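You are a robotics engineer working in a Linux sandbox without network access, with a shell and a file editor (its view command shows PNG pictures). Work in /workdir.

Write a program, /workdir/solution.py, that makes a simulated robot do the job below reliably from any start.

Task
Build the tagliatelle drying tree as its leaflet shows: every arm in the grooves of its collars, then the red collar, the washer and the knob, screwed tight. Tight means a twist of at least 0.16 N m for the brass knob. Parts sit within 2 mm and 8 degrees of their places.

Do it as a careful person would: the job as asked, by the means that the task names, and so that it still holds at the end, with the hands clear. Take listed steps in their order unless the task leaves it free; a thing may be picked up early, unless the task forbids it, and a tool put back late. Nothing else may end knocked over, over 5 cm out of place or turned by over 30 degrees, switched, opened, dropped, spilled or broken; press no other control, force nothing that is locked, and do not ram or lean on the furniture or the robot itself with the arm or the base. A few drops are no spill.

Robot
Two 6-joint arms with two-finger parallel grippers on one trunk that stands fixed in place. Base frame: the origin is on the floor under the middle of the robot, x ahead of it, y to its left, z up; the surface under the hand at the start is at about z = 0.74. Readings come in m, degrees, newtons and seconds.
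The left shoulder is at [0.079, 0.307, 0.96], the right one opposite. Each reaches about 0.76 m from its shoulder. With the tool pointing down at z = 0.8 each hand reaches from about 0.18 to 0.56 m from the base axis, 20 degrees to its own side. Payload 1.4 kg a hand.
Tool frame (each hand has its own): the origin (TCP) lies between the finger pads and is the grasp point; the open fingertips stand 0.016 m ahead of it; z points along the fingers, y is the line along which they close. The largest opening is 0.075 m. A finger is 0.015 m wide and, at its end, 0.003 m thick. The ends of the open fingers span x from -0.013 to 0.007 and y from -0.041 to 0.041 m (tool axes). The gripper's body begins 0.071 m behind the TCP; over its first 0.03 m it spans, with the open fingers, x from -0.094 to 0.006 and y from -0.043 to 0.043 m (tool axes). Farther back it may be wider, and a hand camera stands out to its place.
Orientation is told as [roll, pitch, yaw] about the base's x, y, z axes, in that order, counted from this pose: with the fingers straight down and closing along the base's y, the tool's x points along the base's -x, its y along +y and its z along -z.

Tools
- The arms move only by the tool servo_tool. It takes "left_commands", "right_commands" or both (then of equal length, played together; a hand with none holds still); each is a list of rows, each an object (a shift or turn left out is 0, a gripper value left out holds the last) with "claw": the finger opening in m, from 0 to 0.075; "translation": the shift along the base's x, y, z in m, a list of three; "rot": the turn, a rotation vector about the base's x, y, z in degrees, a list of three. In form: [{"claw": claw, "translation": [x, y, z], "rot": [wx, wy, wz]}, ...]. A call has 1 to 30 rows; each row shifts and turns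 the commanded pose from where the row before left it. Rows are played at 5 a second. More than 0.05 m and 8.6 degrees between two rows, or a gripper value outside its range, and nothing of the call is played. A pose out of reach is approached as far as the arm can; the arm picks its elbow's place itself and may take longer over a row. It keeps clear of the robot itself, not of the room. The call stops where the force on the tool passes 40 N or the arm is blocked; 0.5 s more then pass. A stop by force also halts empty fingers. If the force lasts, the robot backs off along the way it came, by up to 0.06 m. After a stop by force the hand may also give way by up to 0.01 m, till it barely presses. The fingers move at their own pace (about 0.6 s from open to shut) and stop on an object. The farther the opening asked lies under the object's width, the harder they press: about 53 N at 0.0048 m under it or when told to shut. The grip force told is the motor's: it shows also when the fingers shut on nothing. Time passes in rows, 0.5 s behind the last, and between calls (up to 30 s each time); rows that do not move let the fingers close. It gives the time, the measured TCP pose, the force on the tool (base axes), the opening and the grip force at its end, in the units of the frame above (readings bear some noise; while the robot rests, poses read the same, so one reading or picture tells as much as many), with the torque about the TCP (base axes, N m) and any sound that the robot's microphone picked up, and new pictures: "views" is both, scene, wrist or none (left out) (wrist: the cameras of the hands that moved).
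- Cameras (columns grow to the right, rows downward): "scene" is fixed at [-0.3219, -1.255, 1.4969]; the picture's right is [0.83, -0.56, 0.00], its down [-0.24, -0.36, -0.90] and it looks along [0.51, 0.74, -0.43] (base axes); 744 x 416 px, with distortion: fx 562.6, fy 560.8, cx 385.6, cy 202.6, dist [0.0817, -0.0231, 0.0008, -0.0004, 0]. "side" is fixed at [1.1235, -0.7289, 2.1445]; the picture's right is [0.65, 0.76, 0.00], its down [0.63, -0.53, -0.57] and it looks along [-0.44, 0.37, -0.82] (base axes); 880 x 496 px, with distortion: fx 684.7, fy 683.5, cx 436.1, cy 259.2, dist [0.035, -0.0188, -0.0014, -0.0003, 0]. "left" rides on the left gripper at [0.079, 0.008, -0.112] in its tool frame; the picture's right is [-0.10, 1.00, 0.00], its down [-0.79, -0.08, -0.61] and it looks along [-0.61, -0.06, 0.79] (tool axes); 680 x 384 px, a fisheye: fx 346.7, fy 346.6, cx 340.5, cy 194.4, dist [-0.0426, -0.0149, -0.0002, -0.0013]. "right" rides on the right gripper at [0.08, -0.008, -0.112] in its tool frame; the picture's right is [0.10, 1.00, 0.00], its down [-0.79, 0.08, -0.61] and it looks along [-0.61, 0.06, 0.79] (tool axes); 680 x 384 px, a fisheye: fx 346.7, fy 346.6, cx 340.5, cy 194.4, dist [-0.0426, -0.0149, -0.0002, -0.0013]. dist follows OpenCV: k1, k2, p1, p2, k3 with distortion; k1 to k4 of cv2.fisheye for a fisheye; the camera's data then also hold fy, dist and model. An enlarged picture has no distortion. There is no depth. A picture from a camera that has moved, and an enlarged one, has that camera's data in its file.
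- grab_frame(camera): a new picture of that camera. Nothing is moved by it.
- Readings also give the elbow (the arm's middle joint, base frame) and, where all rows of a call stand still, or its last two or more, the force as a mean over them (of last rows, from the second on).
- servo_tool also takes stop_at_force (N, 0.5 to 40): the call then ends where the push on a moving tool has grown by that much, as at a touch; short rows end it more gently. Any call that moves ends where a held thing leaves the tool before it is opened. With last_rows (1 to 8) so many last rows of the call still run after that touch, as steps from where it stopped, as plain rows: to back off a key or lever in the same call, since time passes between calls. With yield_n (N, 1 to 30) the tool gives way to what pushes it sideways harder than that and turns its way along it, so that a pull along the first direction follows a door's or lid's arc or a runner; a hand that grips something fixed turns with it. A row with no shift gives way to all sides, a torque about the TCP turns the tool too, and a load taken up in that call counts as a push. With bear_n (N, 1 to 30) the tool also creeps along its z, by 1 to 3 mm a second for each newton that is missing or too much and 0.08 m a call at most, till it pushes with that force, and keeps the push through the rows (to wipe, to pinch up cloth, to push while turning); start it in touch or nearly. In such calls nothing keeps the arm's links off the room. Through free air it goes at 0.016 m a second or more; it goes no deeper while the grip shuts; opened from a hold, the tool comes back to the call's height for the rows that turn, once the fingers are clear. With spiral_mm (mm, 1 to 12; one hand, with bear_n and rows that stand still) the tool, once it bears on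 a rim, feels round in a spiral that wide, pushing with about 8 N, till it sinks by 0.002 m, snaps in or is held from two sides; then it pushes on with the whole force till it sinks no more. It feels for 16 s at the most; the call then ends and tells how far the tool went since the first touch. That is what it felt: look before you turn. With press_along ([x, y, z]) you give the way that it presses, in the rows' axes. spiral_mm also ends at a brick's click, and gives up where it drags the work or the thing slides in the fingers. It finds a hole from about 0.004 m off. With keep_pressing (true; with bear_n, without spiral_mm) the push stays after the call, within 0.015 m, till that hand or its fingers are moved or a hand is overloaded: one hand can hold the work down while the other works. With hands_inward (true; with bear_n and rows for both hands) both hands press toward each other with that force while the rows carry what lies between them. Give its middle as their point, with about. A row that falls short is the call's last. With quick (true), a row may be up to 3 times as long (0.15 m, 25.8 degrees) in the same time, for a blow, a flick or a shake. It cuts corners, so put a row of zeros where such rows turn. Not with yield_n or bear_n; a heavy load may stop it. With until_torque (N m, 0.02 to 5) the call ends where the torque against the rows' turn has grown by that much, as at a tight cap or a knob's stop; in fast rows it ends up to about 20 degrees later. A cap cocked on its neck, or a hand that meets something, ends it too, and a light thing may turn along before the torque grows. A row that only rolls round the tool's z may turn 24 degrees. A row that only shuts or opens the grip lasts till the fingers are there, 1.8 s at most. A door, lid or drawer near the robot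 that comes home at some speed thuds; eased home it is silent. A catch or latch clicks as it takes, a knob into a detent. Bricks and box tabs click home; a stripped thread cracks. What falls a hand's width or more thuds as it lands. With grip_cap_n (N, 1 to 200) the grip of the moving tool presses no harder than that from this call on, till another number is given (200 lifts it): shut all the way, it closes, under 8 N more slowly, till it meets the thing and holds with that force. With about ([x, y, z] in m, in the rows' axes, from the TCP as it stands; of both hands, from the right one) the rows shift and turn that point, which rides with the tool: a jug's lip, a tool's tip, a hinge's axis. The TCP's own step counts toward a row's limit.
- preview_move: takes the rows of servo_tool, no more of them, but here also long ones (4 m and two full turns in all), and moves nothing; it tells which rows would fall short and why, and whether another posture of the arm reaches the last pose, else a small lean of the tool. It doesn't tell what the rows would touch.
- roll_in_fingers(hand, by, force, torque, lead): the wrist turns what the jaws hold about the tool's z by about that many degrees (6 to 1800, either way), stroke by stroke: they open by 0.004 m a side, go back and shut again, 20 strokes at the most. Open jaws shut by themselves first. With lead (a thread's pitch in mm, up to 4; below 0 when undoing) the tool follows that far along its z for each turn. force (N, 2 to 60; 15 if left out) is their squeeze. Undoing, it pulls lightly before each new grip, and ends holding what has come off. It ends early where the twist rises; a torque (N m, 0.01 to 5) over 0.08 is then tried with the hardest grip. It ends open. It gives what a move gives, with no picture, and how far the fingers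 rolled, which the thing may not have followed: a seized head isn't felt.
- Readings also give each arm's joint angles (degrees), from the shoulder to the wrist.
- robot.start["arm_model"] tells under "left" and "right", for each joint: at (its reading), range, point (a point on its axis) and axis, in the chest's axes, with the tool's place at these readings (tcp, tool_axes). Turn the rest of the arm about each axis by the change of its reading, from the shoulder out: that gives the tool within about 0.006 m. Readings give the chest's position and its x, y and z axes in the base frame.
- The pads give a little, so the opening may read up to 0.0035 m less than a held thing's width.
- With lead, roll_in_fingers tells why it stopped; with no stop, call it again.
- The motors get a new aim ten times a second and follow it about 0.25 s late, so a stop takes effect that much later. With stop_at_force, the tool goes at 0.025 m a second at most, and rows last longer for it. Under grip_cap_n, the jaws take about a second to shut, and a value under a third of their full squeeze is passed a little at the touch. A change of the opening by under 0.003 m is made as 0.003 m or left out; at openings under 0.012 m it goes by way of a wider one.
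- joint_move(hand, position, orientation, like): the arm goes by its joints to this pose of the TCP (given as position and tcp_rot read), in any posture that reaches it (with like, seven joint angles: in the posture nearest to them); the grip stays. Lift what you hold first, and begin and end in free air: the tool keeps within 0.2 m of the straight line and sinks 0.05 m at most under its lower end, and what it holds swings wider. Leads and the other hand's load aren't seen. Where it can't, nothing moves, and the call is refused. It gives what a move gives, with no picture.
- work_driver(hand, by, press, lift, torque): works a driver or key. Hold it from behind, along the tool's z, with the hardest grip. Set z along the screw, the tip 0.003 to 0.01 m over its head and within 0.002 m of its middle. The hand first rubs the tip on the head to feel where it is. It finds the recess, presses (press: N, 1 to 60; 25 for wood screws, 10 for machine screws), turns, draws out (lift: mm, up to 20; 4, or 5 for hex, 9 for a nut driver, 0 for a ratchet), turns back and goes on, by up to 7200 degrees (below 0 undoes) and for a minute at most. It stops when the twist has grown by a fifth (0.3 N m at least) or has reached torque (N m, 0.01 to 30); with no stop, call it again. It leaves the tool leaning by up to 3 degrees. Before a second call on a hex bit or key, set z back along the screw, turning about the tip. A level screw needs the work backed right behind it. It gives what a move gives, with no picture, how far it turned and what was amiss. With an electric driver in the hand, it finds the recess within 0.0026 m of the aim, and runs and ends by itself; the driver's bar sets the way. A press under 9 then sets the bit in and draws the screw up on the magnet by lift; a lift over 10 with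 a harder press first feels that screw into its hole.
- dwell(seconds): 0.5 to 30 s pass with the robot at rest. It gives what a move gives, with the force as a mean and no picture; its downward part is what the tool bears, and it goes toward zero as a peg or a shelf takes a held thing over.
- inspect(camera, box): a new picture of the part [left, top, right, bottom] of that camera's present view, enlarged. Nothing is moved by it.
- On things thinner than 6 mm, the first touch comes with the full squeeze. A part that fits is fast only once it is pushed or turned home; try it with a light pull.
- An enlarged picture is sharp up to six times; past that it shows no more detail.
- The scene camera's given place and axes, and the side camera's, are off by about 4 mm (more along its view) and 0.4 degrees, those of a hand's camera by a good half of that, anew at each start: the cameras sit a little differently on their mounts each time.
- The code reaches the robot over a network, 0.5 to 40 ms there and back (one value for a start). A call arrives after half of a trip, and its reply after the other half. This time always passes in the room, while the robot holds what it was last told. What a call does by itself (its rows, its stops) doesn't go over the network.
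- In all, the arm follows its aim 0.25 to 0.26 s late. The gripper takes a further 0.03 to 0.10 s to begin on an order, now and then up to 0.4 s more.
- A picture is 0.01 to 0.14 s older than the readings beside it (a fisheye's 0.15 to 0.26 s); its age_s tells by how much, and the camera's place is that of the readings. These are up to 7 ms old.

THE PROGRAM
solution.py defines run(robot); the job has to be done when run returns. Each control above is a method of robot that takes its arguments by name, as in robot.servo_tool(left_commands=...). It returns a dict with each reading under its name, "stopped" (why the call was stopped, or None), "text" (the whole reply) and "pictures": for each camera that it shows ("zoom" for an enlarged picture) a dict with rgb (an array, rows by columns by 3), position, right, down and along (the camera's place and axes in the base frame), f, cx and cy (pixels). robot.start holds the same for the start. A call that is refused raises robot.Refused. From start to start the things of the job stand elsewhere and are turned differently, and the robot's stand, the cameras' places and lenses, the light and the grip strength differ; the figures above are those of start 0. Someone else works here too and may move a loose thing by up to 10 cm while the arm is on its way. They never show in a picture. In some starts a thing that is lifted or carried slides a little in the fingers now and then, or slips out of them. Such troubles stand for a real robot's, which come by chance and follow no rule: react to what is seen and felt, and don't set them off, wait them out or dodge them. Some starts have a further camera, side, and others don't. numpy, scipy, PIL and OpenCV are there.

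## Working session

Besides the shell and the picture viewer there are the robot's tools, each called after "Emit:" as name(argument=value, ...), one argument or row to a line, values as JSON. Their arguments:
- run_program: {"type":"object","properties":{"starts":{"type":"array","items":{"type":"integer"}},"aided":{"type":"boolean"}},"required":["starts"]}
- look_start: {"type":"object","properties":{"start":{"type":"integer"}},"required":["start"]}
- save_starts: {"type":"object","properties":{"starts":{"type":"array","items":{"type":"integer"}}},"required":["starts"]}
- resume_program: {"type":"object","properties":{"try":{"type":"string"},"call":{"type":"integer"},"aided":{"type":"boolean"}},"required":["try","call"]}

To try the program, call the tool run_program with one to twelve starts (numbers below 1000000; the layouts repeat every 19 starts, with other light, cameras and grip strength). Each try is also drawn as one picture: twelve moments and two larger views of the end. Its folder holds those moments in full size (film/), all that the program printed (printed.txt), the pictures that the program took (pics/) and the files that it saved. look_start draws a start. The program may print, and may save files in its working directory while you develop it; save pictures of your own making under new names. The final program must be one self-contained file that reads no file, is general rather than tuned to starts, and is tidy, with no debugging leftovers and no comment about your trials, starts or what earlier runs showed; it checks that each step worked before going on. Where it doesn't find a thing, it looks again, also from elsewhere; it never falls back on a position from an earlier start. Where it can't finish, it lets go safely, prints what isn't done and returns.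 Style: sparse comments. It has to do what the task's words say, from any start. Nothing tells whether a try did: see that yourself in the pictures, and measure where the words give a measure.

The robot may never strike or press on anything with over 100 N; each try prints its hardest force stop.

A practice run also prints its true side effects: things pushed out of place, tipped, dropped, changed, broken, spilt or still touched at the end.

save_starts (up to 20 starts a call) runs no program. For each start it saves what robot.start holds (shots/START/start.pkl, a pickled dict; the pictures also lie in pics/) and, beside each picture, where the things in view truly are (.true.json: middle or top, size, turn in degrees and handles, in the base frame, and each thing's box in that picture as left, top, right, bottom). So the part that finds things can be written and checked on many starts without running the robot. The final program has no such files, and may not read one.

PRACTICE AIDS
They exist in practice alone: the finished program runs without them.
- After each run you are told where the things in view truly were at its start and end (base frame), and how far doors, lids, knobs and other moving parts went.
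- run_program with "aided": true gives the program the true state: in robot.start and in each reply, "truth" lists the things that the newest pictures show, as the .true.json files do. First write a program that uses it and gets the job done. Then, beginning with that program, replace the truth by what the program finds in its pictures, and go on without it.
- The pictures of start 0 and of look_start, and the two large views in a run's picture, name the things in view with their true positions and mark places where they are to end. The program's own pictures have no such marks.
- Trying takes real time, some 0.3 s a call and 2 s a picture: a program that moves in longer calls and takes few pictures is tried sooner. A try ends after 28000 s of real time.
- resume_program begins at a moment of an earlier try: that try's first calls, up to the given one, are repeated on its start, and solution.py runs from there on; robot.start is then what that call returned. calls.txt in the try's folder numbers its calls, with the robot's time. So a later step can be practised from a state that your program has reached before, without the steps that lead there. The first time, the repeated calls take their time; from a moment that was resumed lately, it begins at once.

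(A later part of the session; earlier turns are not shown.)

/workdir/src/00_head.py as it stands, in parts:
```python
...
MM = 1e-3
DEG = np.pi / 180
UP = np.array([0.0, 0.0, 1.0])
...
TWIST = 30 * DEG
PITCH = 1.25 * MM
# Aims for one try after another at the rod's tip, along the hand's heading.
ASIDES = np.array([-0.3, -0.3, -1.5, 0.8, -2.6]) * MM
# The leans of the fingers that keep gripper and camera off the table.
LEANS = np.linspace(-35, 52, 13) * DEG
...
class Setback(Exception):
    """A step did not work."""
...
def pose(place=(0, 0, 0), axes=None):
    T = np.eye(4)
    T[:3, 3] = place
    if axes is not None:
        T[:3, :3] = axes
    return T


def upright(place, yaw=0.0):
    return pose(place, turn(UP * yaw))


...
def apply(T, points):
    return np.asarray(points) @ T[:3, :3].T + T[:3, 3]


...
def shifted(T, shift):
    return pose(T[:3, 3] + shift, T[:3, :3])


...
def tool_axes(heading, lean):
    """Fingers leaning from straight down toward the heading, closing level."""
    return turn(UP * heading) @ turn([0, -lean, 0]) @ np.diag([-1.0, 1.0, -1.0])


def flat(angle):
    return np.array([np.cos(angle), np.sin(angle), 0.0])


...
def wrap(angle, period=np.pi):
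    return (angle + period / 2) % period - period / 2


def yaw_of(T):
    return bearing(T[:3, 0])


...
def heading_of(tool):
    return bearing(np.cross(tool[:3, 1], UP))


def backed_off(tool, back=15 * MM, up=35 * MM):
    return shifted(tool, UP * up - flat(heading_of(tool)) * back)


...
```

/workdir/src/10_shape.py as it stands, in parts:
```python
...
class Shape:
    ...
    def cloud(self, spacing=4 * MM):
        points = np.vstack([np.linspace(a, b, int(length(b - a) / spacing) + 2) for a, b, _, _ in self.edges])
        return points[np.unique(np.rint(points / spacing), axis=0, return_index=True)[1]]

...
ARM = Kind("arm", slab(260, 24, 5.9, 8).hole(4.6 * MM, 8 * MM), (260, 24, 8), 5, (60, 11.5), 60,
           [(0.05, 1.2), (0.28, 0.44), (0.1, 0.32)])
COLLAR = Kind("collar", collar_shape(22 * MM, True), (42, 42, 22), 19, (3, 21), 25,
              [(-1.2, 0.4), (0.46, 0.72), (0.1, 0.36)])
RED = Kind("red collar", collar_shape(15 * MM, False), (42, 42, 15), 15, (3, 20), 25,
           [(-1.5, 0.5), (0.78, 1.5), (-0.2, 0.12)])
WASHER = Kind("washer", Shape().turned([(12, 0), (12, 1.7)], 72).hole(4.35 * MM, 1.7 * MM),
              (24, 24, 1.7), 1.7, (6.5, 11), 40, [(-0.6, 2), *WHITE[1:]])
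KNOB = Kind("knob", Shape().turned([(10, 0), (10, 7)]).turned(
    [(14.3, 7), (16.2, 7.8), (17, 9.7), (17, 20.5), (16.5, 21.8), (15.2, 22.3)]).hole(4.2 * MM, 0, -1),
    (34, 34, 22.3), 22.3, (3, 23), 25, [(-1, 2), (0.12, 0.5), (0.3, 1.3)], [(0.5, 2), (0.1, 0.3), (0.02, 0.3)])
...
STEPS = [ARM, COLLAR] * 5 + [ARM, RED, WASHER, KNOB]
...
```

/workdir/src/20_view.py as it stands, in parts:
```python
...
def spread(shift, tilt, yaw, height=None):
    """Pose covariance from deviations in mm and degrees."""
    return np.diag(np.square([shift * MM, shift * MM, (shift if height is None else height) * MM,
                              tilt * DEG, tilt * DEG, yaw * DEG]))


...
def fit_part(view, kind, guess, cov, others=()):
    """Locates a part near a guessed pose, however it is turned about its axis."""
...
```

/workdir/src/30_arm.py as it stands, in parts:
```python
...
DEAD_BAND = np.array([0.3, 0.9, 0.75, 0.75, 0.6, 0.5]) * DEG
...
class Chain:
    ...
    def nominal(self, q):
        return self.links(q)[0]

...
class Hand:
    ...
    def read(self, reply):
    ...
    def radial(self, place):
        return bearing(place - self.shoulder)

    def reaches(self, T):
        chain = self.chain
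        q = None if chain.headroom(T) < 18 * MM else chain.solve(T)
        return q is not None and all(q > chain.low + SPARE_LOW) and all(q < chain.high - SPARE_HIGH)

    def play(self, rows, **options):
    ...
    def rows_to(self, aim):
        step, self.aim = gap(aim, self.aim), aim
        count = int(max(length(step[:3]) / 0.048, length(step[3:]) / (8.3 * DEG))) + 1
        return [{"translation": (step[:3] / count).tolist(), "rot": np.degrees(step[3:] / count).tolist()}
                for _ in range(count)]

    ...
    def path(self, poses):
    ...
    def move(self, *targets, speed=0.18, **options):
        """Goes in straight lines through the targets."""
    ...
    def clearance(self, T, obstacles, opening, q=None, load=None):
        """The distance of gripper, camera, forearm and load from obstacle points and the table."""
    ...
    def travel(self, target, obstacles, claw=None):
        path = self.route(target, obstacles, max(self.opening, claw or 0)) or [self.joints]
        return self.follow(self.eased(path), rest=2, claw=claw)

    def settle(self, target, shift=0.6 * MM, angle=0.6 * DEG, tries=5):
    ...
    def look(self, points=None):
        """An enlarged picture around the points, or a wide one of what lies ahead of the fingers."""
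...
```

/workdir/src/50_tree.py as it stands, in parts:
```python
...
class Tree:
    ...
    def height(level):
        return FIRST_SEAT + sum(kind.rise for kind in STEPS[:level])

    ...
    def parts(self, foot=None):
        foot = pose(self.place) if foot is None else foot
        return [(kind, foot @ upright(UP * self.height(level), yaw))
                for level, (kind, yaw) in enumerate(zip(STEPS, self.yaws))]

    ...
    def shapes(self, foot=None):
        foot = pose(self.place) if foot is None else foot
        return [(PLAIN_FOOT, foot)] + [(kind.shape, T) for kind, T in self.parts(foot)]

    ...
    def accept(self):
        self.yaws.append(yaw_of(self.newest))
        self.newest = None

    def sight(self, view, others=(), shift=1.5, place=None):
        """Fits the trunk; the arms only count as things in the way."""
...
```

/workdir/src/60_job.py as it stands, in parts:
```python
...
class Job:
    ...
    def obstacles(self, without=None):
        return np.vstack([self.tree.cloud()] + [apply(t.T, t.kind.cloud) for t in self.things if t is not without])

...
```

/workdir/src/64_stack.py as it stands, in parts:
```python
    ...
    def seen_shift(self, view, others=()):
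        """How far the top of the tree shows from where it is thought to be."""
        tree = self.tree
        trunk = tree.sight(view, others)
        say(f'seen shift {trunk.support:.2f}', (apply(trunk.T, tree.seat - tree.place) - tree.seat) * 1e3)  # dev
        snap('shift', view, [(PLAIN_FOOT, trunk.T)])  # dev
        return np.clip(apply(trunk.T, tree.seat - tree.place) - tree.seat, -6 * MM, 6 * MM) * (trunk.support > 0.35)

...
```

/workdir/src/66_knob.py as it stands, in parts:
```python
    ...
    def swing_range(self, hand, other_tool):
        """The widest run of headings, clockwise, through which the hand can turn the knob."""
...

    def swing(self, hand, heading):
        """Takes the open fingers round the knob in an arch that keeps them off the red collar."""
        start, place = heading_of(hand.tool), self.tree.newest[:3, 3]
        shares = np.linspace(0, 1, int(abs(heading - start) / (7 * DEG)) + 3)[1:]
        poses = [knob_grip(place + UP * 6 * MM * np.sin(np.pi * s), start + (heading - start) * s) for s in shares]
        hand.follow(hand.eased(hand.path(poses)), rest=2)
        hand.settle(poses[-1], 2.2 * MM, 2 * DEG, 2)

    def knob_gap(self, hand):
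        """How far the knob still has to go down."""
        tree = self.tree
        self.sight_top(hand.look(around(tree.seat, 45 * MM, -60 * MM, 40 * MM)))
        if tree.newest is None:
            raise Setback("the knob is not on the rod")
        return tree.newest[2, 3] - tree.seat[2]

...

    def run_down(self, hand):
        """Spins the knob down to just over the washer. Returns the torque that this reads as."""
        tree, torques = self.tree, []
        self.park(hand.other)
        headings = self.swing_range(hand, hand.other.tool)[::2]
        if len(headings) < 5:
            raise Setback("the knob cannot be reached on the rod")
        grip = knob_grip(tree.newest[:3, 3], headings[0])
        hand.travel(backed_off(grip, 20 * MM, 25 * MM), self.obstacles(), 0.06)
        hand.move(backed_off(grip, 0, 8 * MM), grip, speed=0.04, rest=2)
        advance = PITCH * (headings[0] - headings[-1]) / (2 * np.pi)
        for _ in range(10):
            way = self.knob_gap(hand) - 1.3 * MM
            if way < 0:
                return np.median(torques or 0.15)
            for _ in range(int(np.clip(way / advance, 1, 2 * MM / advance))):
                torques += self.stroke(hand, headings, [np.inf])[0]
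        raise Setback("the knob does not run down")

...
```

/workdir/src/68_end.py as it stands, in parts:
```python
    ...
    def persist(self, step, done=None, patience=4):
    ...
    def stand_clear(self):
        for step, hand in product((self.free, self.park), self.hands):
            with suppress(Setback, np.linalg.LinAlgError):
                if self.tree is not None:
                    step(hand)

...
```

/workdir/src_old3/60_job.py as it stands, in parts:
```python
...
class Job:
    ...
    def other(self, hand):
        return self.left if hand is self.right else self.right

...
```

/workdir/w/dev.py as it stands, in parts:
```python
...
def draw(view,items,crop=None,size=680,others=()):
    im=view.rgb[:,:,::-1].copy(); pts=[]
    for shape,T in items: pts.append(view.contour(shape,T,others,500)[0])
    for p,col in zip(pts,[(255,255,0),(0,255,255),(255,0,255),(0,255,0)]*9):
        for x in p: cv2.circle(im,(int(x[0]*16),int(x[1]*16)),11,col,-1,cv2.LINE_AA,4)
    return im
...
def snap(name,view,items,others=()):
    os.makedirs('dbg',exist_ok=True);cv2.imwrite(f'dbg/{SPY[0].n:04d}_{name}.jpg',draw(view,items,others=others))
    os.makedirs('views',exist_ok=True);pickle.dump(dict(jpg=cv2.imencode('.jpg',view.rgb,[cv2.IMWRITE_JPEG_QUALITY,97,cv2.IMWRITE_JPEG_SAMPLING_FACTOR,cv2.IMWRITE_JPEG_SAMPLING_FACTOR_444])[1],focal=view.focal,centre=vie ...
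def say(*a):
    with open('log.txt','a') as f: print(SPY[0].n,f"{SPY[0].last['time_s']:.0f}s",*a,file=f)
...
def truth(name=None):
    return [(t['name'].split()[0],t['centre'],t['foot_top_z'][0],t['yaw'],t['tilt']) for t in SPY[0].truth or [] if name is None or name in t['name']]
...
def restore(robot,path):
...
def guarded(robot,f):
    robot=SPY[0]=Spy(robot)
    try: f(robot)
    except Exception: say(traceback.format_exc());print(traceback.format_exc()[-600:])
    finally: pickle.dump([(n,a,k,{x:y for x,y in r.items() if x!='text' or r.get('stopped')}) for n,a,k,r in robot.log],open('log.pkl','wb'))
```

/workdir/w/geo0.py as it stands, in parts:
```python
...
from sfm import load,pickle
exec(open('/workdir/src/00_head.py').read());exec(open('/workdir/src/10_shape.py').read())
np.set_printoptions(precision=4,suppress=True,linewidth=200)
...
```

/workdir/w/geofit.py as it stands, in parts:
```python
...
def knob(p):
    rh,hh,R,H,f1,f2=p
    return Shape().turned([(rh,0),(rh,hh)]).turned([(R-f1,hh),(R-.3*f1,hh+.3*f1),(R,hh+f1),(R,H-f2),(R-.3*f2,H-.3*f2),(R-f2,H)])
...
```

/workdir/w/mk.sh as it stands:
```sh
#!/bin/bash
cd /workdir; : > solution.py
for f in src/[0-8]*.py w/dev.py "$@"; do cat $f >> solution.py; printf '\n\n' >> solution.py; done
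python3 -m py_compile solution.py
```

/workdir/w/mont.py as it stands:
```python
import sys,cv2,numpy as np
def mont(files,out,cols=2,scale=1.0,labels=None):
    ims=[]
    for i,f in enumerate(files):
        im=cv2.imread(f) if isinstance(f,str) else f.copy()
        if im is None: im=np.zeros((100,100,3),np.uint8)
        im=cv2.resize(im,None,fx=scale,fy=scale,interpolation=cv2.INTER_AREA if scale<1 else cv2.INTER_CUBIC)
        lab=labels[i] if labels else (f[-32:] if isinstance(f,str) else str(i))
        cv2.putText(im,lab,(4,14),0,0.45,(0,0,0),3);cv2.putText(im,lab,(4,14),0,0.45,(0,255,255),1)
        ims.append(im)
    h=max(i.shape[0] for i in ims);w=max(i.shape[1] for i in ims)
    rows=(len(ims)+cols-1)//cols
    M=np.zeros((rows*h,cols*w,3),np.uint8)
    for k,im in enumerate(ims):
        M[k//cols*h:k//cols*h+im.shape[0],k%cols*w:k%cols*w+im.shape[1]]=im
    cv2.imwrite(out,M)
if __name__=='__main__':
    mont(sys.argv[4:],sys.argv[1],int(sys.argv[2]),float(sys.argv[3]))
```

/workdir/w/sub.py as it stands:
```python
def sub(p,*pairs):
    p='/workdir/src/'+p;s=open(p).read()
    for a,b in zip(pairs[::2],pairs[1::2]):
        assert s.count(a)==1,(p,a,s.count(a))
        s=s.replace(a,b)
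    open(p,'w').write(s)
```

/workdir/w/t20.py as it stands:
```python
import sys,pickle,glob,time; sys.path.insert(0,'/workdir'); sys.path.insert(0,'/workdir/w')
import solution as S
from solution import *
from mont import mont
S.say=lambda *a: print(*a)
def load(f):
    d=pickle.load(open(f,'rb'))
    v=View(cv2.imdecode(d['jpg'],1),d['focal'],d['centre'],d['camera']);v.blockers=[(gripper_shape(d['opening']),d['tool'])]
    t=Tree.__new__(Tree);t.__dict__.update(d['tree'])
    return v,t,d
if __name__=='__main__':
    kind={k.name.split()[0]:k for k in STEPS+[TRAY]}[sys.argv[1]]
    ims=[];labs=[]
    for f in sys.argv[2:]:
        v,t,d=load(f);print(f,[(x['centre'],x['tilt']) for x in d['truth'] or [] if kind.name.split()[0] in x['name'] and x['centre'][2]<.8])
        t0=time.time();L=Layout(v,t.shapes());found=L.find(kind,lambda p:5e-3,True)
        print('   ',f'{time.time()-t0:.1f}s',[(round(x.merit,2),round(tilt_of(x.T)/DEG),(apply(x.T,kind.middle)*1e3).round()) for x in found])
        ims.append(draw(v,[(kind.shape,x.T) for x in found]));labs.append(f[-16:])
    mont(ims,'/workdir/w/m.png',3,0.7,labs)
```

View /workdir/w/m.png

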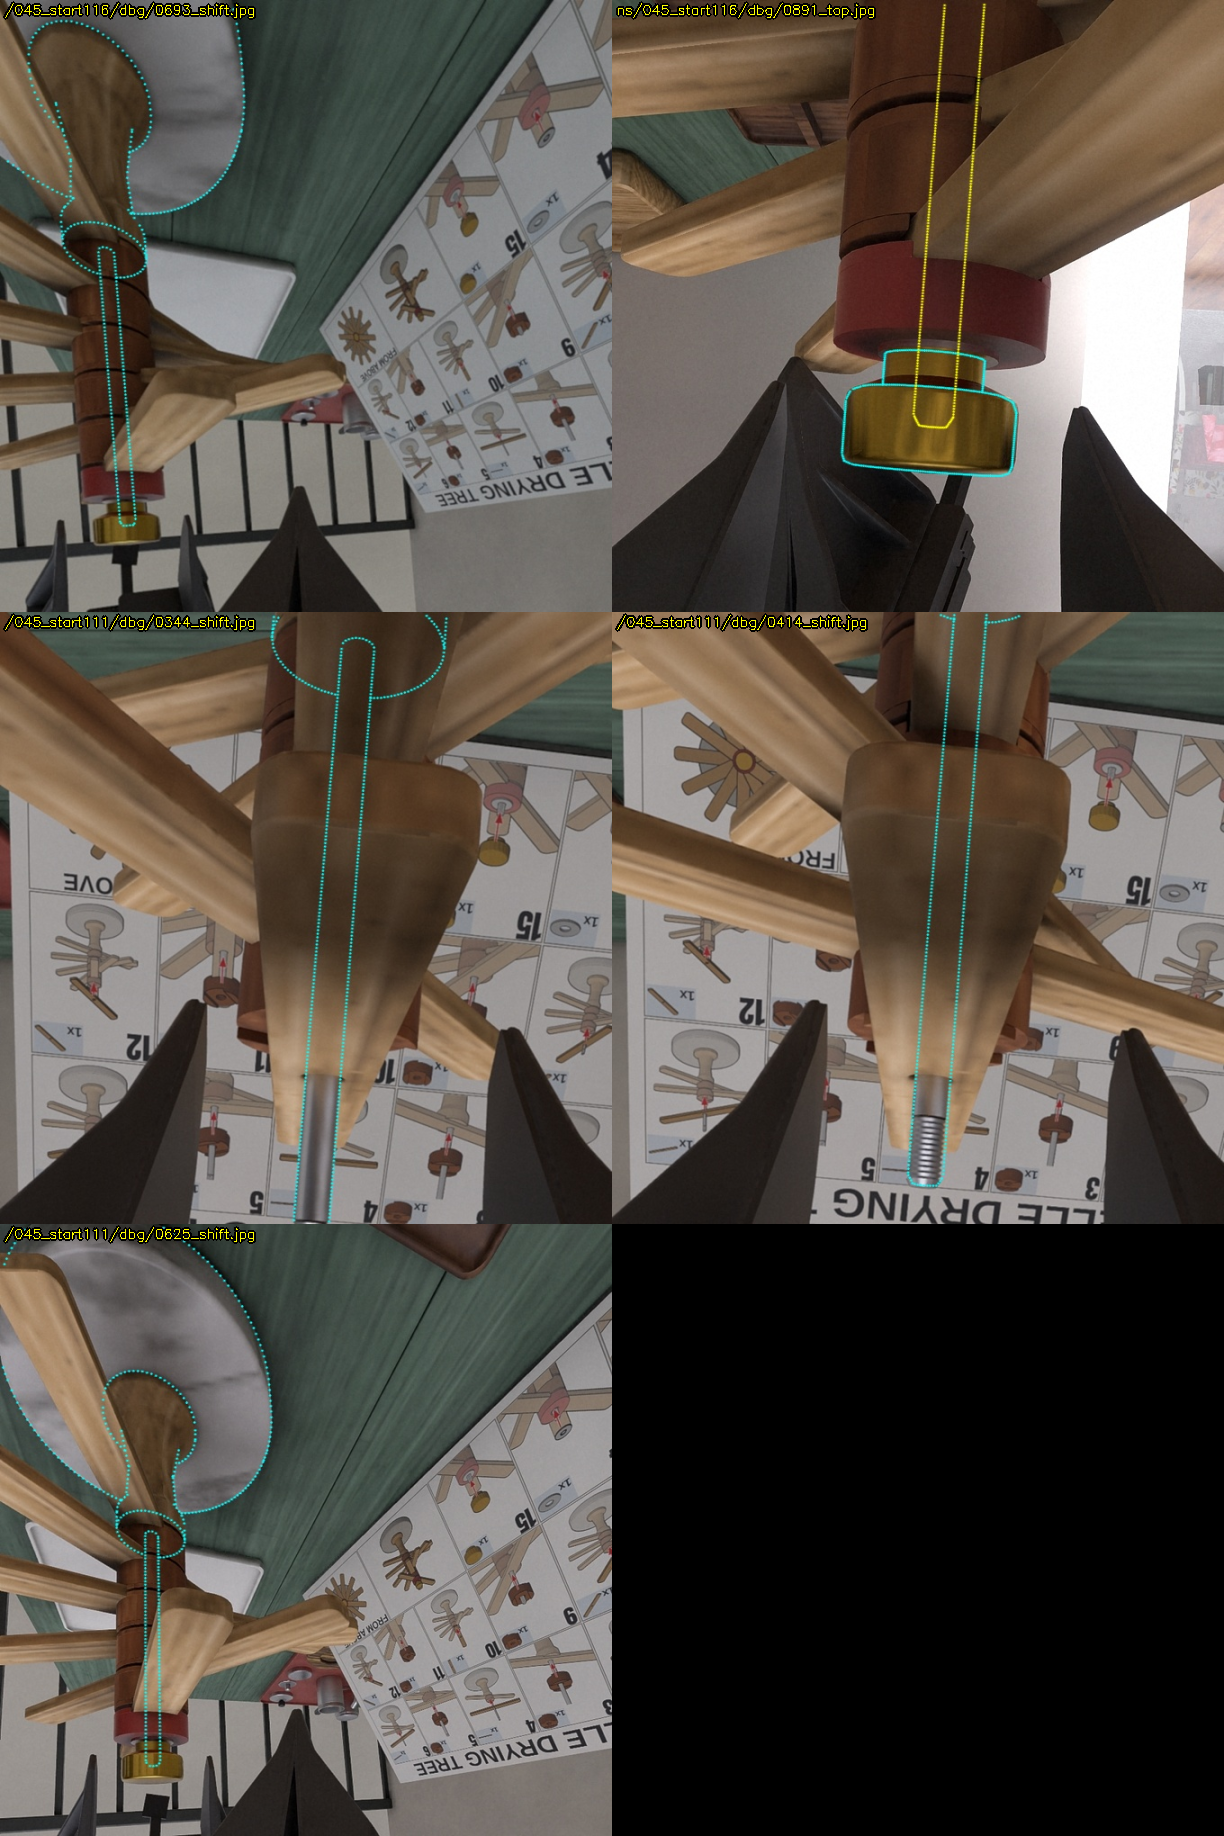

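```bash
cd /workdir && cat > w/t32.py <<'EOF'
import pickle,numpy as np,glob,re,sys
for d in sorted(sum((glob.glob(f'runs/{x}_start*') for x in sys.argv[1:]),[])):
    try: txt=open(d+'/log.txt').read();L=pickle.load(open(d+'/log.pkl','rb'))
    except Exception: continue
    b=re.findall(r'^(\d+) \d+s brace \S+ \[.* (\d+)\. *\]',txt,re.M)
    if not b: continue
    n0=int(b[-1][0]);S=[(n,k,r) for n,a,k,r in L if n>n0 and a=='servo_tool']
    i=next(i for i,(n,k,r) in enumerate(S) if 'right_commands' in k)
    last=max(j for j,(n,k,r) in enumerate(S) if 'right_commands' in k and abs(r['right_opening']-0.034)<.005)
    a,z=S[i-1][2],S[last][2]
    P=np.array([r['left_position'] for n,k,r in S[i-1:last+1]])
    t=z.get('truth') or [];f=[x['yaw'] for x in t if 'marble' in x['name']]
    w=lambda x:(x+90)%180-90
    def offs(t):
        up=sorted([x for x in t if 'arm' in x['name'] and 'tray' not in x['name'] and x['centre'][2]>.92 or 'red' in x['name']],key=lambda x:x['centre'][2])
        return [round(w(x['yaw']-f[0]-30*min(5,round((x['centre'][2]-.862)/.0238)))) for x in up] if f else None
    print(d[5:],b[-1][1],f"{z['time_s']-a['time_s']:.0f}s",'drift',((P[-1]-P[0])*1e3).round(1),'zrange',((P[:,2]-P[0,2])*1e3).min().round(1),((P[:,2]-P[0,2])*1e3).max().round(1),'joints',(np.array(z['left_joint angles'])-a['left_joint angles']).round(1)[[0,1,3,4,5,6]],offs(a.get('truth') or []),offs(t))
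EOF
python3 w/t32.py 034 035 041 045
```

```text
034_start19 220 196s drift [-0.3 -4.5 -1.5] zrange -1.5 1.3 joints [ 0.3  0.9 -1.   0.5 -0.4 -0.1] [1, 0, 0, 0] [-1, -1, -4, -6]
034_start20 220 148s drift [ 3.3 -1.1 12.9] zrange 0.0 12.9 joints [ 0.1 -1.  -0.8  0.   0.3 -0.1] [0, 1, 0, 0] [-2, -3, -5, -6]
034_start22 244 143s drift [-3.   0.8  6.4] zrange 0.0 6.4 joints [ 0.  -1.1  0.6  0.1  0.   0. ] [0, 2, 5, 5] [-2, -2, 0, -1]
034_start23 220 147s drift [1.5 0.4 1.8] zrange 0.0 2.1 joints [ 0.  -0.1 -0.3 -0.1  0.4  0.1] [0, 0, -1, -1] [-1, -2, -4, -5]
034_start25 244 142s drift [ 1.3  0.2 15.7] zrange 0.0 15.7 joints [-0.2 -1.1 -1.1  0.3 -0.3 -0.2] [0, 2, 6, 6] [-3, -2, 0, -2]
034_start33 244 150s drift [ 2.1 -0.8 15.1] zrange 0.0 15.1 joints [ 0.  -0.9 -1.   0.3 -0.1  0.2] [1, 3, 6, 6] [-2, -2, 0, -1]
035_start26 244 145s drift [0.4 2.1 9.4] zrange 0.0 9.4 joints [-0.2 -1.   0.2 -0.1  0.2  0.3] [1, 4, 8, 9] [0, 1, 3, 3]
035_start27 244 71s drift [-3.7  0.   5.1] zrange 0.0 5.1 joints [ 0.  -0.7  0.   0.7 -0.2  0.1] [-1, 2, 6, 5] [0, 2, 5, 5]
035_start28 220 156s drift [-0.7  0.2  4.6] zrange 0.0 4.6 joints [ 0.1 -1.   0.6 -0.3  0.3 -0.3] [0, 3, 3, 3] [0, 3, 2, 1]
035_start30 244 240s drift [-1.3 -1.5 16.2] zrange 0.0 16.2 joints [ 0.3 -1.4 -0.4  0.2  0.3  0.4] [1, 2, 6, 7] [-1, -1, 1, 1]
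035_start34 220 174s drift [ 1.9 -0.7  7.4] zrange 0.0 7.4 joints [ 0.1 -0.7 -0.4  0.   0.1 -0.4] [1, 3, 6, 7] [0, 1, 0, -2]
035_start37 220 168s drift [-2.2  0.1 -0.3] zrange -1.6 0.0 joints [ 0.2 -0.7  1.  -0.7  0.5  0.4] [0, 2, 2, 2] [0, 3, 1, 0]
035_start40 244 165s drift [-2.6 -0.1  9.7] zrange 0.0 9.7 joints [ 0.1 -1.4  0.6 -0.3  0.   0.2] [2, 3, 6, 6] [-1, -1, 1, 0]
035_start50 220 216s drift [ -1.7   0.2 -10. ] zrange -10.0 0.0 joints [ 0.2  0.9  0.5 -0.3  0.5  0.3] [1, 4, 6, 6] [1, 4, 3, 2]
035_start74 244 152s drift [ 2.2  3.1 15.7] zrange 0.0 15.7 joints [-0.3 -1.2 -0.8  0.4  0.  -0.2] [0, 2, 5, 4] [-4, -4, -3, -5]
035_start81 244 72s drift [1.2 2.2 5.5] zrange 0.0 5.5 joints [-0.3 -0.7  0.1 -0.2  0.   0.1] [0, 1, 3, 4] [0, 0, -1, -2]
041_start29 244 190s drift [ 1.2  0.2 18.3] zrange 0.0 18.3 joints [-0.1 -1.4 -1.   0.5  0.  -0.1] [2, 4, 7, 7] [1, 3, 5, 5]
041_start41 244 138s drift [ 1.4  1.  16.9] zrange 0.0 16.9 joints [-0.2 -1.1 -1.1  0.6 -0.4 -0.1] [0, 2, 6, 6] [-1, 0, 2, 2]
045_start107 220 156s drift [-2.3 -0.1  0.5] zrange -0.5 0.5 joints [ 0.3 -0.7  0.8 -0.5  0.5  0.3] [0, 3, 4, 4] [1, 4, 2, 0]
045_start110 220 193s drift [4.5 0.3 9.6] zrange 0.0 9.6 joints [-0.1 -0.9 -0.5 -0.4  0.3 -0.1] [0, 3, 4, 5] [0, 1, 1, 1]
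045_start111 244 164s drift [1.8 2.9 4.7] zrange 0.0 4.7 joints [-0.4 -0.2 -0.6  0.3  0.   0.3] [2, 2, 6, 7] [0, -1, 1, 1]
045_start112 244 156s drift [-0.9  1.2 11.6] zrange -0.8 11.6 joints [-0.2 -1.1 -0.6  0.8 -0.2 -0.3] [0, 2, 6, 5] [-4, -3, -2, -3]
045_start113 220 227s drift [-1.2  1.   4.7] zrange -0.3 4.7 joints [ 0.  -1.   0.4  0.  -0.1 -0.5] [0, 2, 3, 4] [0, 2, 2, 1]
045_start114 220 129s drift [-3.4  0.   4.3] zrange 0.0 4.3 joints [ 0.4 -1.   0.8 -0.1  0.4  0.1] [2, 4, 4, 4] [2, 5, 3, 1]
045_start115 220 145s drift [ 1.3 -0.5 11.4] zrange 0.0 11.4 joints [ 0.1 -0.9 -1.   0.8  0.5 -0.1] [-1, 2, 1, 1] [-3, -1, -4, -6]
045_start116 244 238s drift [ 0.8 -3.3 19. ] zrange 0.0 19.0 joints [ 0.4 -1.3 -1.2  0.3  0.3 -0.1] [2, 3, 6, 6] [-3, -6, -7, -9]
045_start117 244 175s drift [-2.1 -0.3  8.7] zrange 0.0 8.7 joints [ 0.3 -1.5  1.  -0.6  0.7  0.6] [4, 3, 6, 7] [4, 2, 4, 4]
045_start118 220 156s drift [ 1.6 -1.6  9.1] zrange 0.0 9.1 joints [ 0.3 -1.  -0.5 -0.2  0.4  0. ] [0, 2, 3, 4] [0, 2, 1, 0]
045_start119 244 151s drift [ 1.5 -2.4 14.8] zrange 0.0 14.8 joints [ 0.3 -1.1 -1.   0.1  0.2  0.3] [1, 1, 3, 5] [-3, -4, -4, -3]
045_start126 220 221s drift [-0.2  1.2 -5.4] zrange -5.4 0.0 joints [ 0.2  0.2  0.7 -0.5  0.8  0. ] [1, 3, 5, 5] [0, 2, -2, -5]
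```

```bash
cd /workdir && cat > w/t33.py <<'EOF'
import sys; sys.path.insert(0,'/workdir/w')
from t20 import *
import re,os
S.say=lambda *a: None
def arm_turn(view,tree,level):
    foot=tree.sight(view).T; parts=tree.shapes(foot); shape,T=parts.pop(level+1)
    seen=fit_part(view,ARM,T,spread(0.5,0.7,3),parts)
    return seen
ims=[]
for d in sorted(sum((glob.glob(f'runs/{x}_start*') for x in sys.argv[1:]),[])):
    txt=open(d+'/log.txt').read()
    b=re.findall(r'^(\d+) \d+s brace \S+ \[.* (\d+)\. *\]',txt,re.M)
    if not b: continue
    level=10 if b[-1][1]=='244' else 8
    v,t,D=load(f'{d}/views/{int(b[-1][0])+2:04d}_shift.pkl')
    t0=time.time();seen=arm_turn(v,t,level)
    tr=[x['yaw'] for x in D['truth'] if x['name']=='drying arm' and abs(x['centre'][2]-(.981 if level==10 else .957))<.005]
    f=[x['yaw'] for x in D['truth'] if 'marble' in x['name']]
    print(d[5:],level,f'{seen.support:.2f} err {wrap(yaw_of(seen.T)-tr[0]*DEG)/DEG:.1f} noted {wrap(t.yaws[level]-tr[0]*DEG)/DEG:.1f} footerr {wrap(t.yaw-f[0]*DEG)/DEG:.1f} {time.time()-t0:.1f}s')
    ims.append(draw(v,[(ARM.shape,seen.T)]))
mont(ims[-12:],'/workdir/w/m.png',4,0.45)
EOF
python3 w/t33.py 035 045
```

```text
Traceback (most recent call last):
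  File "/workdir/w/t33.py", line 15, in <module>
    v,t,D=load(f'{d}/views/{int(b[-1][0])+2:04d}_shift.pkl')
          ~~~~^^^^^^^^^^^^^^^^^^^^^^^^^^^^^^^^^^^^^^^^^^^^^^
  File "/workdir/w/t20.py", line 7, in load
    d=pickle.load(open(f,'rb'))
                  ~~~~^^^^^^^^
FileNotFoundError: [Errno 2] No such file or directory: 'runs/035_start26/views/0672_shift.pkl'
```

```bash
cd /workdir && python3 - <<'EOF'
s=open('w/t33.py').read()
s=s.replace("    v,t,D=load(f'{d}/views/{int(b[-1][0])+2:04d}_shift.pkl')\n","    fs=[f for f in sorted(glob.glob(d+'/views/*_shift.pkl')) if int(f[-14:-10])>int(b[-1][0])]\n    if not fs: continue\n    v,t,D=load(fs[0])\n")
open('w/t33.py','w').write(s)
EOF
python3 w/t33.py 035 045
```

```text
045_start107 8 0.94 err -0.4 noted 0.0 footerr 0.6 3.1s
045_start110 8 0.82 err -0.4 noted 0.6 footerr -0.3 2.7s
045_start111 10 0.77 err -0.4 noted -4.4 footerr 0.6 3.1s
045_start112 10 0.82 err -1.0 noted -1.6 footerr 0.1 2.8s
045_start113 8 0.91 err 0.4 noted 1.9 footerr 0.4 3.0s
045_start114 8 0.88 err -0.3 noted 2.3 footerr 1.2 2.8s
045_start115 8 0.83 err 1.0 noted 0.4 footerr 0.7 2.8s
045_start116 10 0.77 err 0.2 noted -0.6 footerr 1.6 3.2s
045_start117 10 0.74 err -0.9 noted 0.3 footerr 2.2 3.2s
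045_start118 8 0.79 err 0.3 noted 1.8 footerr 0.3 2.7s
045_start119 10 0.74 err -0.1 noted -2.0 footerr 0.8 3.1s
045_start126 8 0.95 err -0.7 noted -0.3 footerr 0.5 3.1s
```

View /workdir/w/m.png

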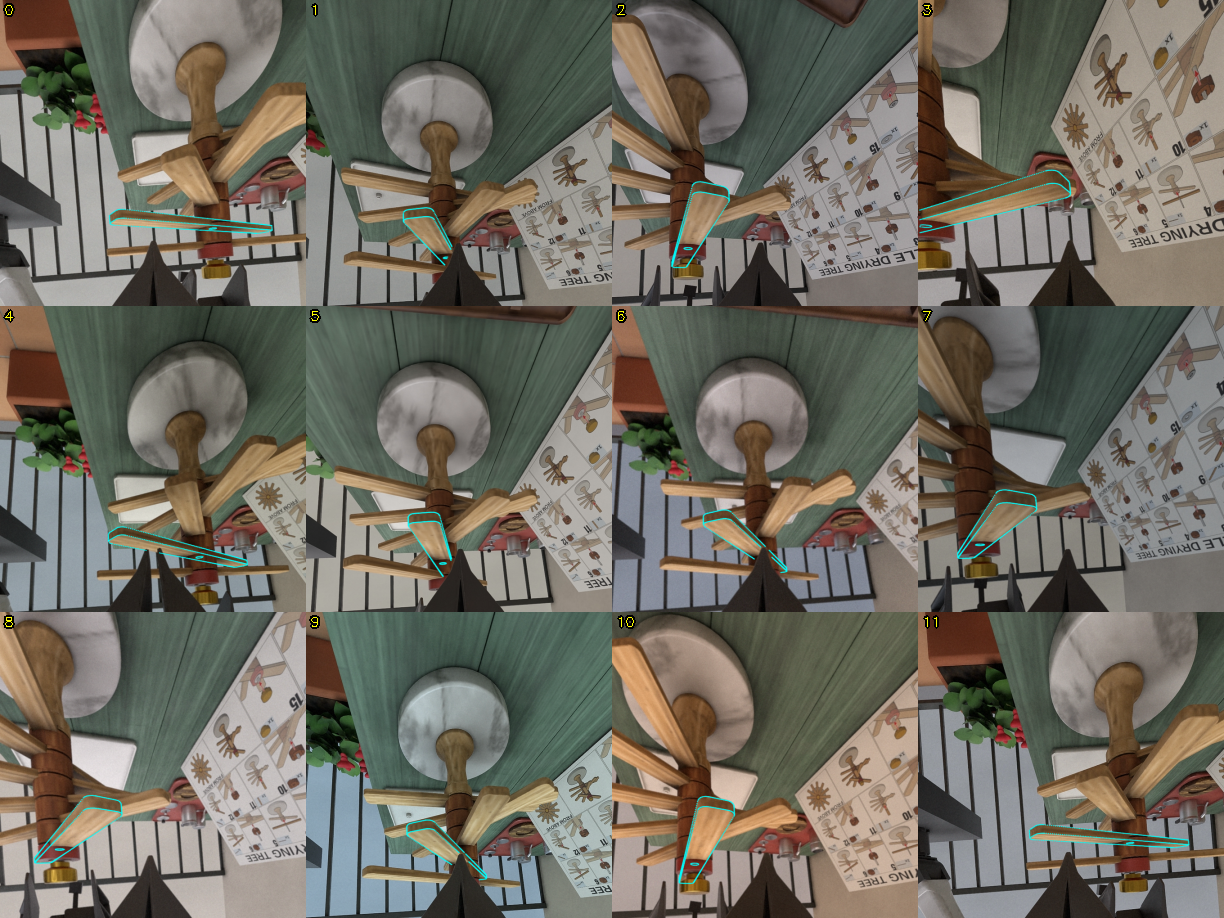

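```bash
cd /workdir && sed -n 33,72p src/66_knob.py && sed -n 128,156p src/66_knob.py && grep -n "def relax" -A3 src/30_arm.py; cat w/x6.py w/x7.py; grep -n "checkpoint" runs/045_start116/log.txt | tail -4
```

```text
        runs = [[heading for _, heading in run] for ok, run in groupby(zip(good, headings), lambda pair: pair[0]) if ok]
        return max(runs, key=len, default=[])

    def brace_poses(self, hand):
        """Poses in which shut fingers stand against the leading side of a top arm, each with the way there.

        The lower arm of the two is held a little short of its angle, for the play in the grooves above it.
        """
        tree, options = self.tree, []
        arms = [T for kind, T in tree.parts() if kind is ARM]
        for rank, end, swing, lean in product((0, 1), (0, np.pi), (0, -20, -40, 20), (42, 52, 62)):
            T = arms[-1 - rank]
            out = tree.yaw + TWIST * (len(arms) - 1 - rank) + end + (0.5 + 2 * rank) * DEG
            place, way = T[:3, 3] + flat(out) * 112 * MM + UP * 6 * MM, flat(out + np.pi / 2)
            heading = hand.radial(place) + swing * DEG
            near = abs(wrap(out - hand.other.radial(tree.place) - np.pi, 2 * np.pi))
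            cost = 3 * max(110 * DEG - near, 0) + rank + abs(wrap(heading - out)) / 2 + (swing / 60 + lean / 30)
            arm = apply(upright(T[:3, 3], out), ARM.cloud)
            options.append((cost, pose(place, tool_axes(heading, lean * DEG)), way, arm))
        for cost, T, way, arm in sorted(options, key=lambda option: option[0]):
            poses = [shifted(T, -way * back * MM) for back in range(12, 40)]
            T = next((T for T in poses if hand.clearance(T, arm, 0) > 0), T)
            before = shifted(T, -way * 14 * MM)
            in_reach = hand.reaches(T) and hand.reaches(backed_off(before, 10 * MM, 35 * MM))
            if in_reach and hand.clearance(before, tree.cloud(), 0) > 5 * MM:
                say('brace', cost, (T[:3, 3] - tree.place) * 1e3, heading_of(T) / DEG, np.arccos(-T[2, 2]) / DEG)  # dev
                yield T, before

    def brace(self, hand):
        """Keeps the arms from being dragged round by the knob. Returns the pose to retreat to."""
        for T, before in self.brace_poses(hand):
            if len(self.swing_range(hand.other, T)) > 9:
                hand.travel(backed_off(before, 10 * MM, 35 * MM), self.obstacles(), 0)
                shift = self.seen_shift(hand.look())
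                T, before = shifted(T, shift), shifted(before, shift)
                hand.move(before, speed=0.04, rest=2)
                hand.move(T, speed=0.02, rest=2)
                hand.settle(T, MM, 2 * DEG, 2)
                return before
        raise Setback("the arms cannot be braced")
                return np.median(torques or 0.15)
            for _ in range(int(np.clip(way / advance, 1, 2 * MM / advance))):
                torques += self.stroke(hand, headings, [np.inf])[0]
        raise Setback("the knob does not run down")

    def tighten(self, hand, idle):
        before = self.brace(hand.other)
        headings = self.swing_range(hand, hand.other.tool)
        self.swing(hand, headings[0])
        readings = [np.full(len(headings) - 1, idle)]
        for _ in range(20):
            torques, tight = self.stroke(hand, headings, np.median(readings[-5:], 0))
            if tight:
                break
            readings.append(torques)
        if not tight or self.knob_gap(hand) > 1.3 * MM:
            raise Setback("the knob did not come tight")
        self.tree.accept()
        hand.other.move(before, backed_off(before, 10 * MM, 35 * MM), speed=0.05, rest=2)
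        self.withdraw(hand, 20 * MM, 35 * MM)

    def add_knob(self):
        if self.tree.newest is None:
            self.start_knob(self.fetch(KNOB))
            checkpoint(self, 'started')  # dev
        self.tighten(self.right, self.run_down(self.right))
276:    def relax(self):
277-        self.follow([self.joints], rest=1, free=False)
278-
279-    def fingers(self, opening, force=None):
def run(robot):
    def f(robot):
        n=CALL
        job=restore(robot,CP);SPY[0].n=n
        for h in job.hands: h.read(robot.start);h.aim=h.reading;h.adrift=True
        job.things.append(Thing(PEG,job.taken[1],1))
        job.recover();job.persist(job.add_part, lambda: job.tree.level > 12, 14)
    guarded(robot,f)
CALL=598;CP='/workdir/runs/041_start39/cp_597.pkl'
391:522 1140s checkpoint picked12
410:544 1179s checkpoint add_part13
442:582 1264s checkpoint started
481:893 1763s checkpoint add_knob14
```

```bash
cd /workdir && python3 - <<'EOF'
import sys,re; sys.path.insert(0,'w')
from sub import sub
s=open('src/66_knob.py').read()
a=s.index("    def brace_poses(self, hand):");b=s.index("    def swing(self, hand, heading):")
s=s[:a]+'''    def brace_angle(self, level):
        """The turn at which an arm is braced. The lower one stands farther on, for the play in the grooves above it."""
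        return self.tree.yaw + TWIST * level / 2 + (0.5 + TOP_ARM - level) * DEG

    def brace_poses(self, hand):
        """Poses in which shut fingers stand just off the leading side of a top arm, with its level and the way to it."""
        tree, options = self.tree, []
        for rank, end, swing, lean in product((0, 1), (0, np.pi), (0, -20, -40, 20), (42, 52, 62)):
            level = TOP_ARM - 2 * rank
            middle, out = tree.place + UP * tree.height(level), self.brace_angle(level) + end
            place = middle + flat(out) * BRACE_RADIUS + UP * 6 * MM
            heading = hand.radial(place) + swing * DEG
            near = abs(wrap(out - hand.other.radial(tree.place) - np.pi, 2 * np.pi))
            cost = 3 * max(110 * DEG - near, 0) + rank + abs(wrap(heading - out)) / 2 + (swing / 60 + lean / 30)
            options.append((cost, pose(place, tool_axes(heading, lean * DEG)), level, upright(middle, out)))
        for _, T, level, arm in sorted(options, key=lambda option: option[0]):
            way = arm[:3, 1]
            poses = [shifted(T, -way * back * MM) for back in range(12, 40)]
            T = next((T for T in poses if hand.clearance(T, apply(arm, ARM.cloud), 0) > 0), T)
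            before = shifted(T, -way * 16 * MM)
            if (hand.reaches(T) and hand.reaches(backed_off(before, 10 * MM, 35 * MM))
                    and hand.clearance(before, tree.cloud(), 0) > 5 * MM and len(self.swing_range(hand.other, T)) > 9):
                say('brace', _, (T[:3, 3] - tree.place) * 1e3, heading_of(T) / DEG, np.arccos(-T[2, 2]) / DEG)  # dev
                yield before, level, way

    def arm_turn(self, hand, level):
        """How far an arm stands beyond its brace angle; NaN if it does not show."""
        view = hand.look()
        others = self.tree.shapes(self.tree.sight(view).T)
        _, guess = others.pop(level + 1)
        seen = fit_part(view, ARM, guess, spread(0.5, 0.7, 3), others)
        snap('armturn', view, [(ARM.shape, seen.T)])  # dev
        say(f'arm turn {seen.support:.2f} {wrap(yaw_of(seen.T) - self.brace_angle(level)) / DEG:.1f} true', [round(wrap(t[3] * DEG - self.brace_angle(level)) / DEG, 1) for t in truth('drying arm') if abs(t[2] - guess[2, 3]) < 0.008], hand.reading[:3, 3] * 1e3)  # dev
        return wrap(yaw_of(seen.T) - self.brace_angle(level)) if seen.support > 0.5 else np.nan

    def brace(self, hand):
        """Keeps the arms from being dragged round by the knob. Returns the braced arm's level and the way to it.

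        The fingers go on till the arm is seen to move, and then as far as gives it its brace angle.
        """
        for before, level, way in self.brace_poses(hand):
            hand.travel(backed_off(before, 10 * MM, 35 * MM), self.obstacles(), 0)
            before = shifted(before, self.seen_shift(hand.look()))
            hand.move(before, speed=0.04, rest=2)
            start = angle = self.arm_turn(hand, level)
            for push in np.arange(6, 31, 6) * MM:
                if angle < start + 1.2 * DEG:
                    hand.move(shifted(before, way * push), speed=0.02, rest=2)
                    angle = self.arm_turn(hand, level)
            if angle > start + 1.2 * DEG:
                T = shifted(hand.tool, -way * BRACE_RADIUS * angle)
                hand.move(T, speed=0.02, rest=2)
                hand.settle(T, MM, 2 * DEG, 2)
                return level, way
            self.unbrace(hand, way)
        raise Setback("the arms cannot be braced")

    def unbrace(self, hand, way):
        aside = shifted(hand.tool, -way * 12 * MM)
        hand.move(aside, backed_off(aside, 10 * MM, 35 * MM), speed=0.05, rest=2)

'''+s[b:]
open('src/66_knob.py','w').write(s)
sub('66_knob.py',
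"""        before = self.brace(hand.other)
        headings = self.swing_range(hand, hand.other.tool)
        self.swing(hand, headings[0])
        readings = [np.full(len(headings) - 1, idle)]
        for _ in range(20):
            torques, tight""","""        helper = hand.other
        level, way = self.brace(helper)
        post, headings = helper.q, self.swing_range(hand, helper.tool)
        self.swing(hand, headings[0])
        readings = [np.full(len(headings) - 1, idle)]
        for _ in range(20):
            helper.hold(post)
            torques, tight""",
"""        if not tight or self.knob_gap(hand) > 1.3 * MM:
            raise Setback("the knob did not come tight")
        self.tree.accept()
        hand.other.move(before, backed_off(before, 10 * MM, 35 * MM), speed=0.05, rest=2)
""","""        dragged = self.arm_turn(helper, level) < -4.5 * DEG
        self.unbrace(helper, way)
        if dragged:
            raise Setback("the knob has dragged the arms round")
        if not tight or self.knob_gap(hand) > 1.3 * MM:
            raise Setback("the knob did not come tight")
        self.tree.accept()
""")
sub('30_arm.py',"""    def fingers(self, opening, force=None):
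""",'''    def hold(self, q):
        """Resting joints creep toward their aim; this aim leads them back to q."""
        self.play(self.rows_to(self.chain.nominal(q + self.bias + np.clip(2 * (q - self.q), -DEAD_BAND, DEAD_BAND))))

    def fingers(self, opening, force=None):
''')
sub('00_head.py',"PITCH = 1.25 * MM\n","PITCH = 1.25 * MM\nTOP_ARM = 10\nBRACE_RADIUS = 112 * MM\n")
sub('66_knob.py',"""    def run_down(self, hand):""","""    def run_down(self, hand):""")
EOF
grep -n "TOP_ARM\|^STEPS" src/*.py; cat > w/x8.py <<'EOF'
def run(robot):
    def f(robot):
        import glob,re
        job=restore(robot,CP)
        job.persist(job.add_knob, lambda: job.tree.level > 13, 14); print('twist',job.twist); job.stand_clear()
    guarded(robot,f)
EOF
echo "CP='/workdir/runs/045_start116/cp_582.pkl'" > w/x9.py; w/mk.sh w/x8.py w/x9.py
```

```text
src/00_head.py:29:TOP_ARM = 10
src/10_shape.py:160:STEPS = [ARM, COLLAR] * 5 + [ARM, RED, WASHER, KNOB]
src/66_knob.py:38:        return self.tree.yaw + TWIST * level / 2 + (0.5 + TOP_ARM - level) * DEG
src/66_knob.py:44:            level = TOP_ARM - 2 * rank
```

```bash
cd /workdir && python3 - <<'EOF'
import sys,re; sys.path.insert(0,'w')
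from sub import sub
sub('00_head.py',"TOP_ARM = 10\n","")
sub('10_shape.py',"STEPS = [ARM, COLLAR] * 5 + [ARM, RED, WASHER, KNOB]\n","STEPS = [ARM, COLLAR] * 5 + [ARM, RED, WASHER, KNOB]\nTOP_ARM = STEPS.index(RED) - 1\n")
EOF
w/mk.sh w/x8.py w/x9.py; grep -h "checkpoint started" runs/045_start{126,115,117}/log.txt
```

```text
542 1218s checkpoint started
559 1196s checkpoint started
643 1430s checkpoint started
```

Emit:
resume_program(
  try="045_start116",
  call=582,
  aided=true,
)

```text
start 116: the program ran to its end; ended at 1762 s after 292 calls; force stops 0; side effects: none; picture: runs/046_start116/film.png
truly, at the start (base frame, m): marble tree foot middle [0.596, -0.029, 0.876], turned -75.0 degrees; drying arm middle [0.579, 0.362, 0.761], turned -1.0 degrees; drying arm middle [0.579, 0.314, 0.761], turned -1.0 degrees; drying arm middle [0.578, 0.266, 0.761], turned -1.0 degrees; drying arm middle [0.577, 0.218, 0.761], turned -1.0 degrees; drying arm middle [0.576, 0.17, 0.761], turned -1.0 degrees; drying arm middle [0.575, 0.122, 0.761], turned -1.0 degrees; grooved collar middle [0.746, -0.387, 0.751], turned -8.0 degrees; grooved collar middle [0.54, -0.477, 0.751], turned 14.0 degrees; grooved collar middle [0.511, -0.202, 0.756], turned 70.0 degrees; grooved collar middle [0.565, -0.285, 0.756], turned -15.0 degrees; grooved collar middle [0.565, -0.353, 0.756], turned -60.0 degrees; red top collar middle [0.637, -0.217, 0.752], turned -70.0 degrees; wide washer middle [0.493, -0.285, 0.755], turned -90.0 degrees; brass knob middle [0.433, -0.362, 0.754], turned 173.0 degrees; collar tray middle [0.565, -0.285, 0.748], turned -90.0 degrees
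truly, at the end (base frame, m): marble tree foot middle [0.514, -0.04, 0.876], turned -76.0 degrees; drying arm middle [0.515, -0.04, 0.981], turned 74.0 degrees; drying arm middle [0.515, -0.04, 0.957], turned 43.0 degrees; drying arm middle [0.514, -0.04, 0.933], turned 14.0 degrees; drying arm middle [0.515, -0.04, 0.909], turned -16.0 degrees; drying arm middle [0.515, -0.041, 0.886], turned -46.0 degrees; drying arm middle [0.514, -0.041, 0.862], turned -76.0 degrees; grooved collar middle [0.514, -0.04, 0.945], turned 28.0 degrees; grooved collar middle [0.515, -0.04, 0.969], turned 58.0 degrees; grooved collar middle [0.514, -0.04, 0.898], turned -31.0 degrees; grooved collar middle [0.514, -0.04, 0.874], turned -61.0 degrees; grooved collar middle [0.515, -0.041, 0.921], turned -1.0 degrees; red top collar middle [0.514, -0.041, 0.99], turned -106.0 degrees; wide washer middle [0.514, -0.041, 0.998], turned -68.0 degrees; brass knob middle [0.514, -0.04, 1.01], turned 1.0 degrees; collar tray middle [0.565, -0.285, 0.748], turned -90.0 degrees
twist 0.27
```

```bash
cd /workdir; grep -E "brace|arm turn|SETBACK" runs/046_start116/log.txt | cut -c1-150; grep stroke runs/046_start116/log.txt | tail -3 | cut -c1-230; python3 - <<'EOF'
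import pickle,numpy as np
L=pickle.load(open('/workdir/runs/046_start116/log.pkl','rb'))
print([r['left_position'] for n,a,k,r in L if 'left_commands' in k][-14:])
EOF
w/mk.sh w/x3.py; tail -3 solution.py
```

```text
586 1274s SETBACK the knob was not gripped on the rod
701 1531s brace 1.3964807431773525 [ 51.17 102.72 244.  ] -66.10241061881615 51.99999999999999
705 1538s arm turn 0.82 1.6 true [np.float64(0.9)] [575.5  56.9 995.3]
707 1543s arm turn 0.84 2.8 true [np.float64(1.9)] [569.9  59.4 989.7]
709 1547s arm turn 0.80 3.3 true [np.float64(2.9)] [563.7  58.3 988.7]
863 1738s arm turn 0.78 -0.7 true [np.float64(-2.1)] [568.3  55.3 989.9]
821 1686s stroke [0.11 0.09 0.13 0.07 0.12 0.12 0.14 0.15 0.09 0.12 0.09 0.12 0.16 0.16 0.16 0.16 0.14] 0.0 [-1.52  0.71 -1.71 -0.    0.89  0.92] ((0.999, 94.0), ([0.514, -0.041], -76.0), -100.0)
843 1713s stroke [0.11 0.16 0.13 0.14 0.12 0.13 0.11 0.11 0.11 0.17 0.17 0.17 0.16 0.11 0.15 0.12 0.16] 0.02 [-1.91  0.59  0.48 -0.41  0.42  1.12] ((0.999, 28.0), ([0.514, -0.041], -76.0), -104.0)
857 1731s stroke [0.12 0.17 0.15 0.15 0.17 0.23 0.33 0.16 0.38] 0.27 [-0.64  1.28 -1.6  -0.5   0.11  1.56] ((0.999, 1.0), ([0.514, -0.04], -76.0), -106.0)
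[[0.5637, 0.0583, 0.9887], [0.5698, 0.0568, 0.9923], [0.5694, 0.0571, 0.9894], [0.5694, 0.057, 0.9899], [0.569, 0.0578, 0.9877], [0.569, 0.0571, 0.989], [0.5706, 0.0578, 0.9909], [0.5693, 0.0559, 0.9904], [0.57, 0.0579, 0.9892], [0.568, 0.0565, 0.9877], [0.5785, 0.0633, 1.0244], [0.5787, 0.0636, 1.0245], [0.569, 0.0877, 1.0663], [0.365, 0.3549, 1.0072]]
def run(robot): guarded(robot,_run)
```

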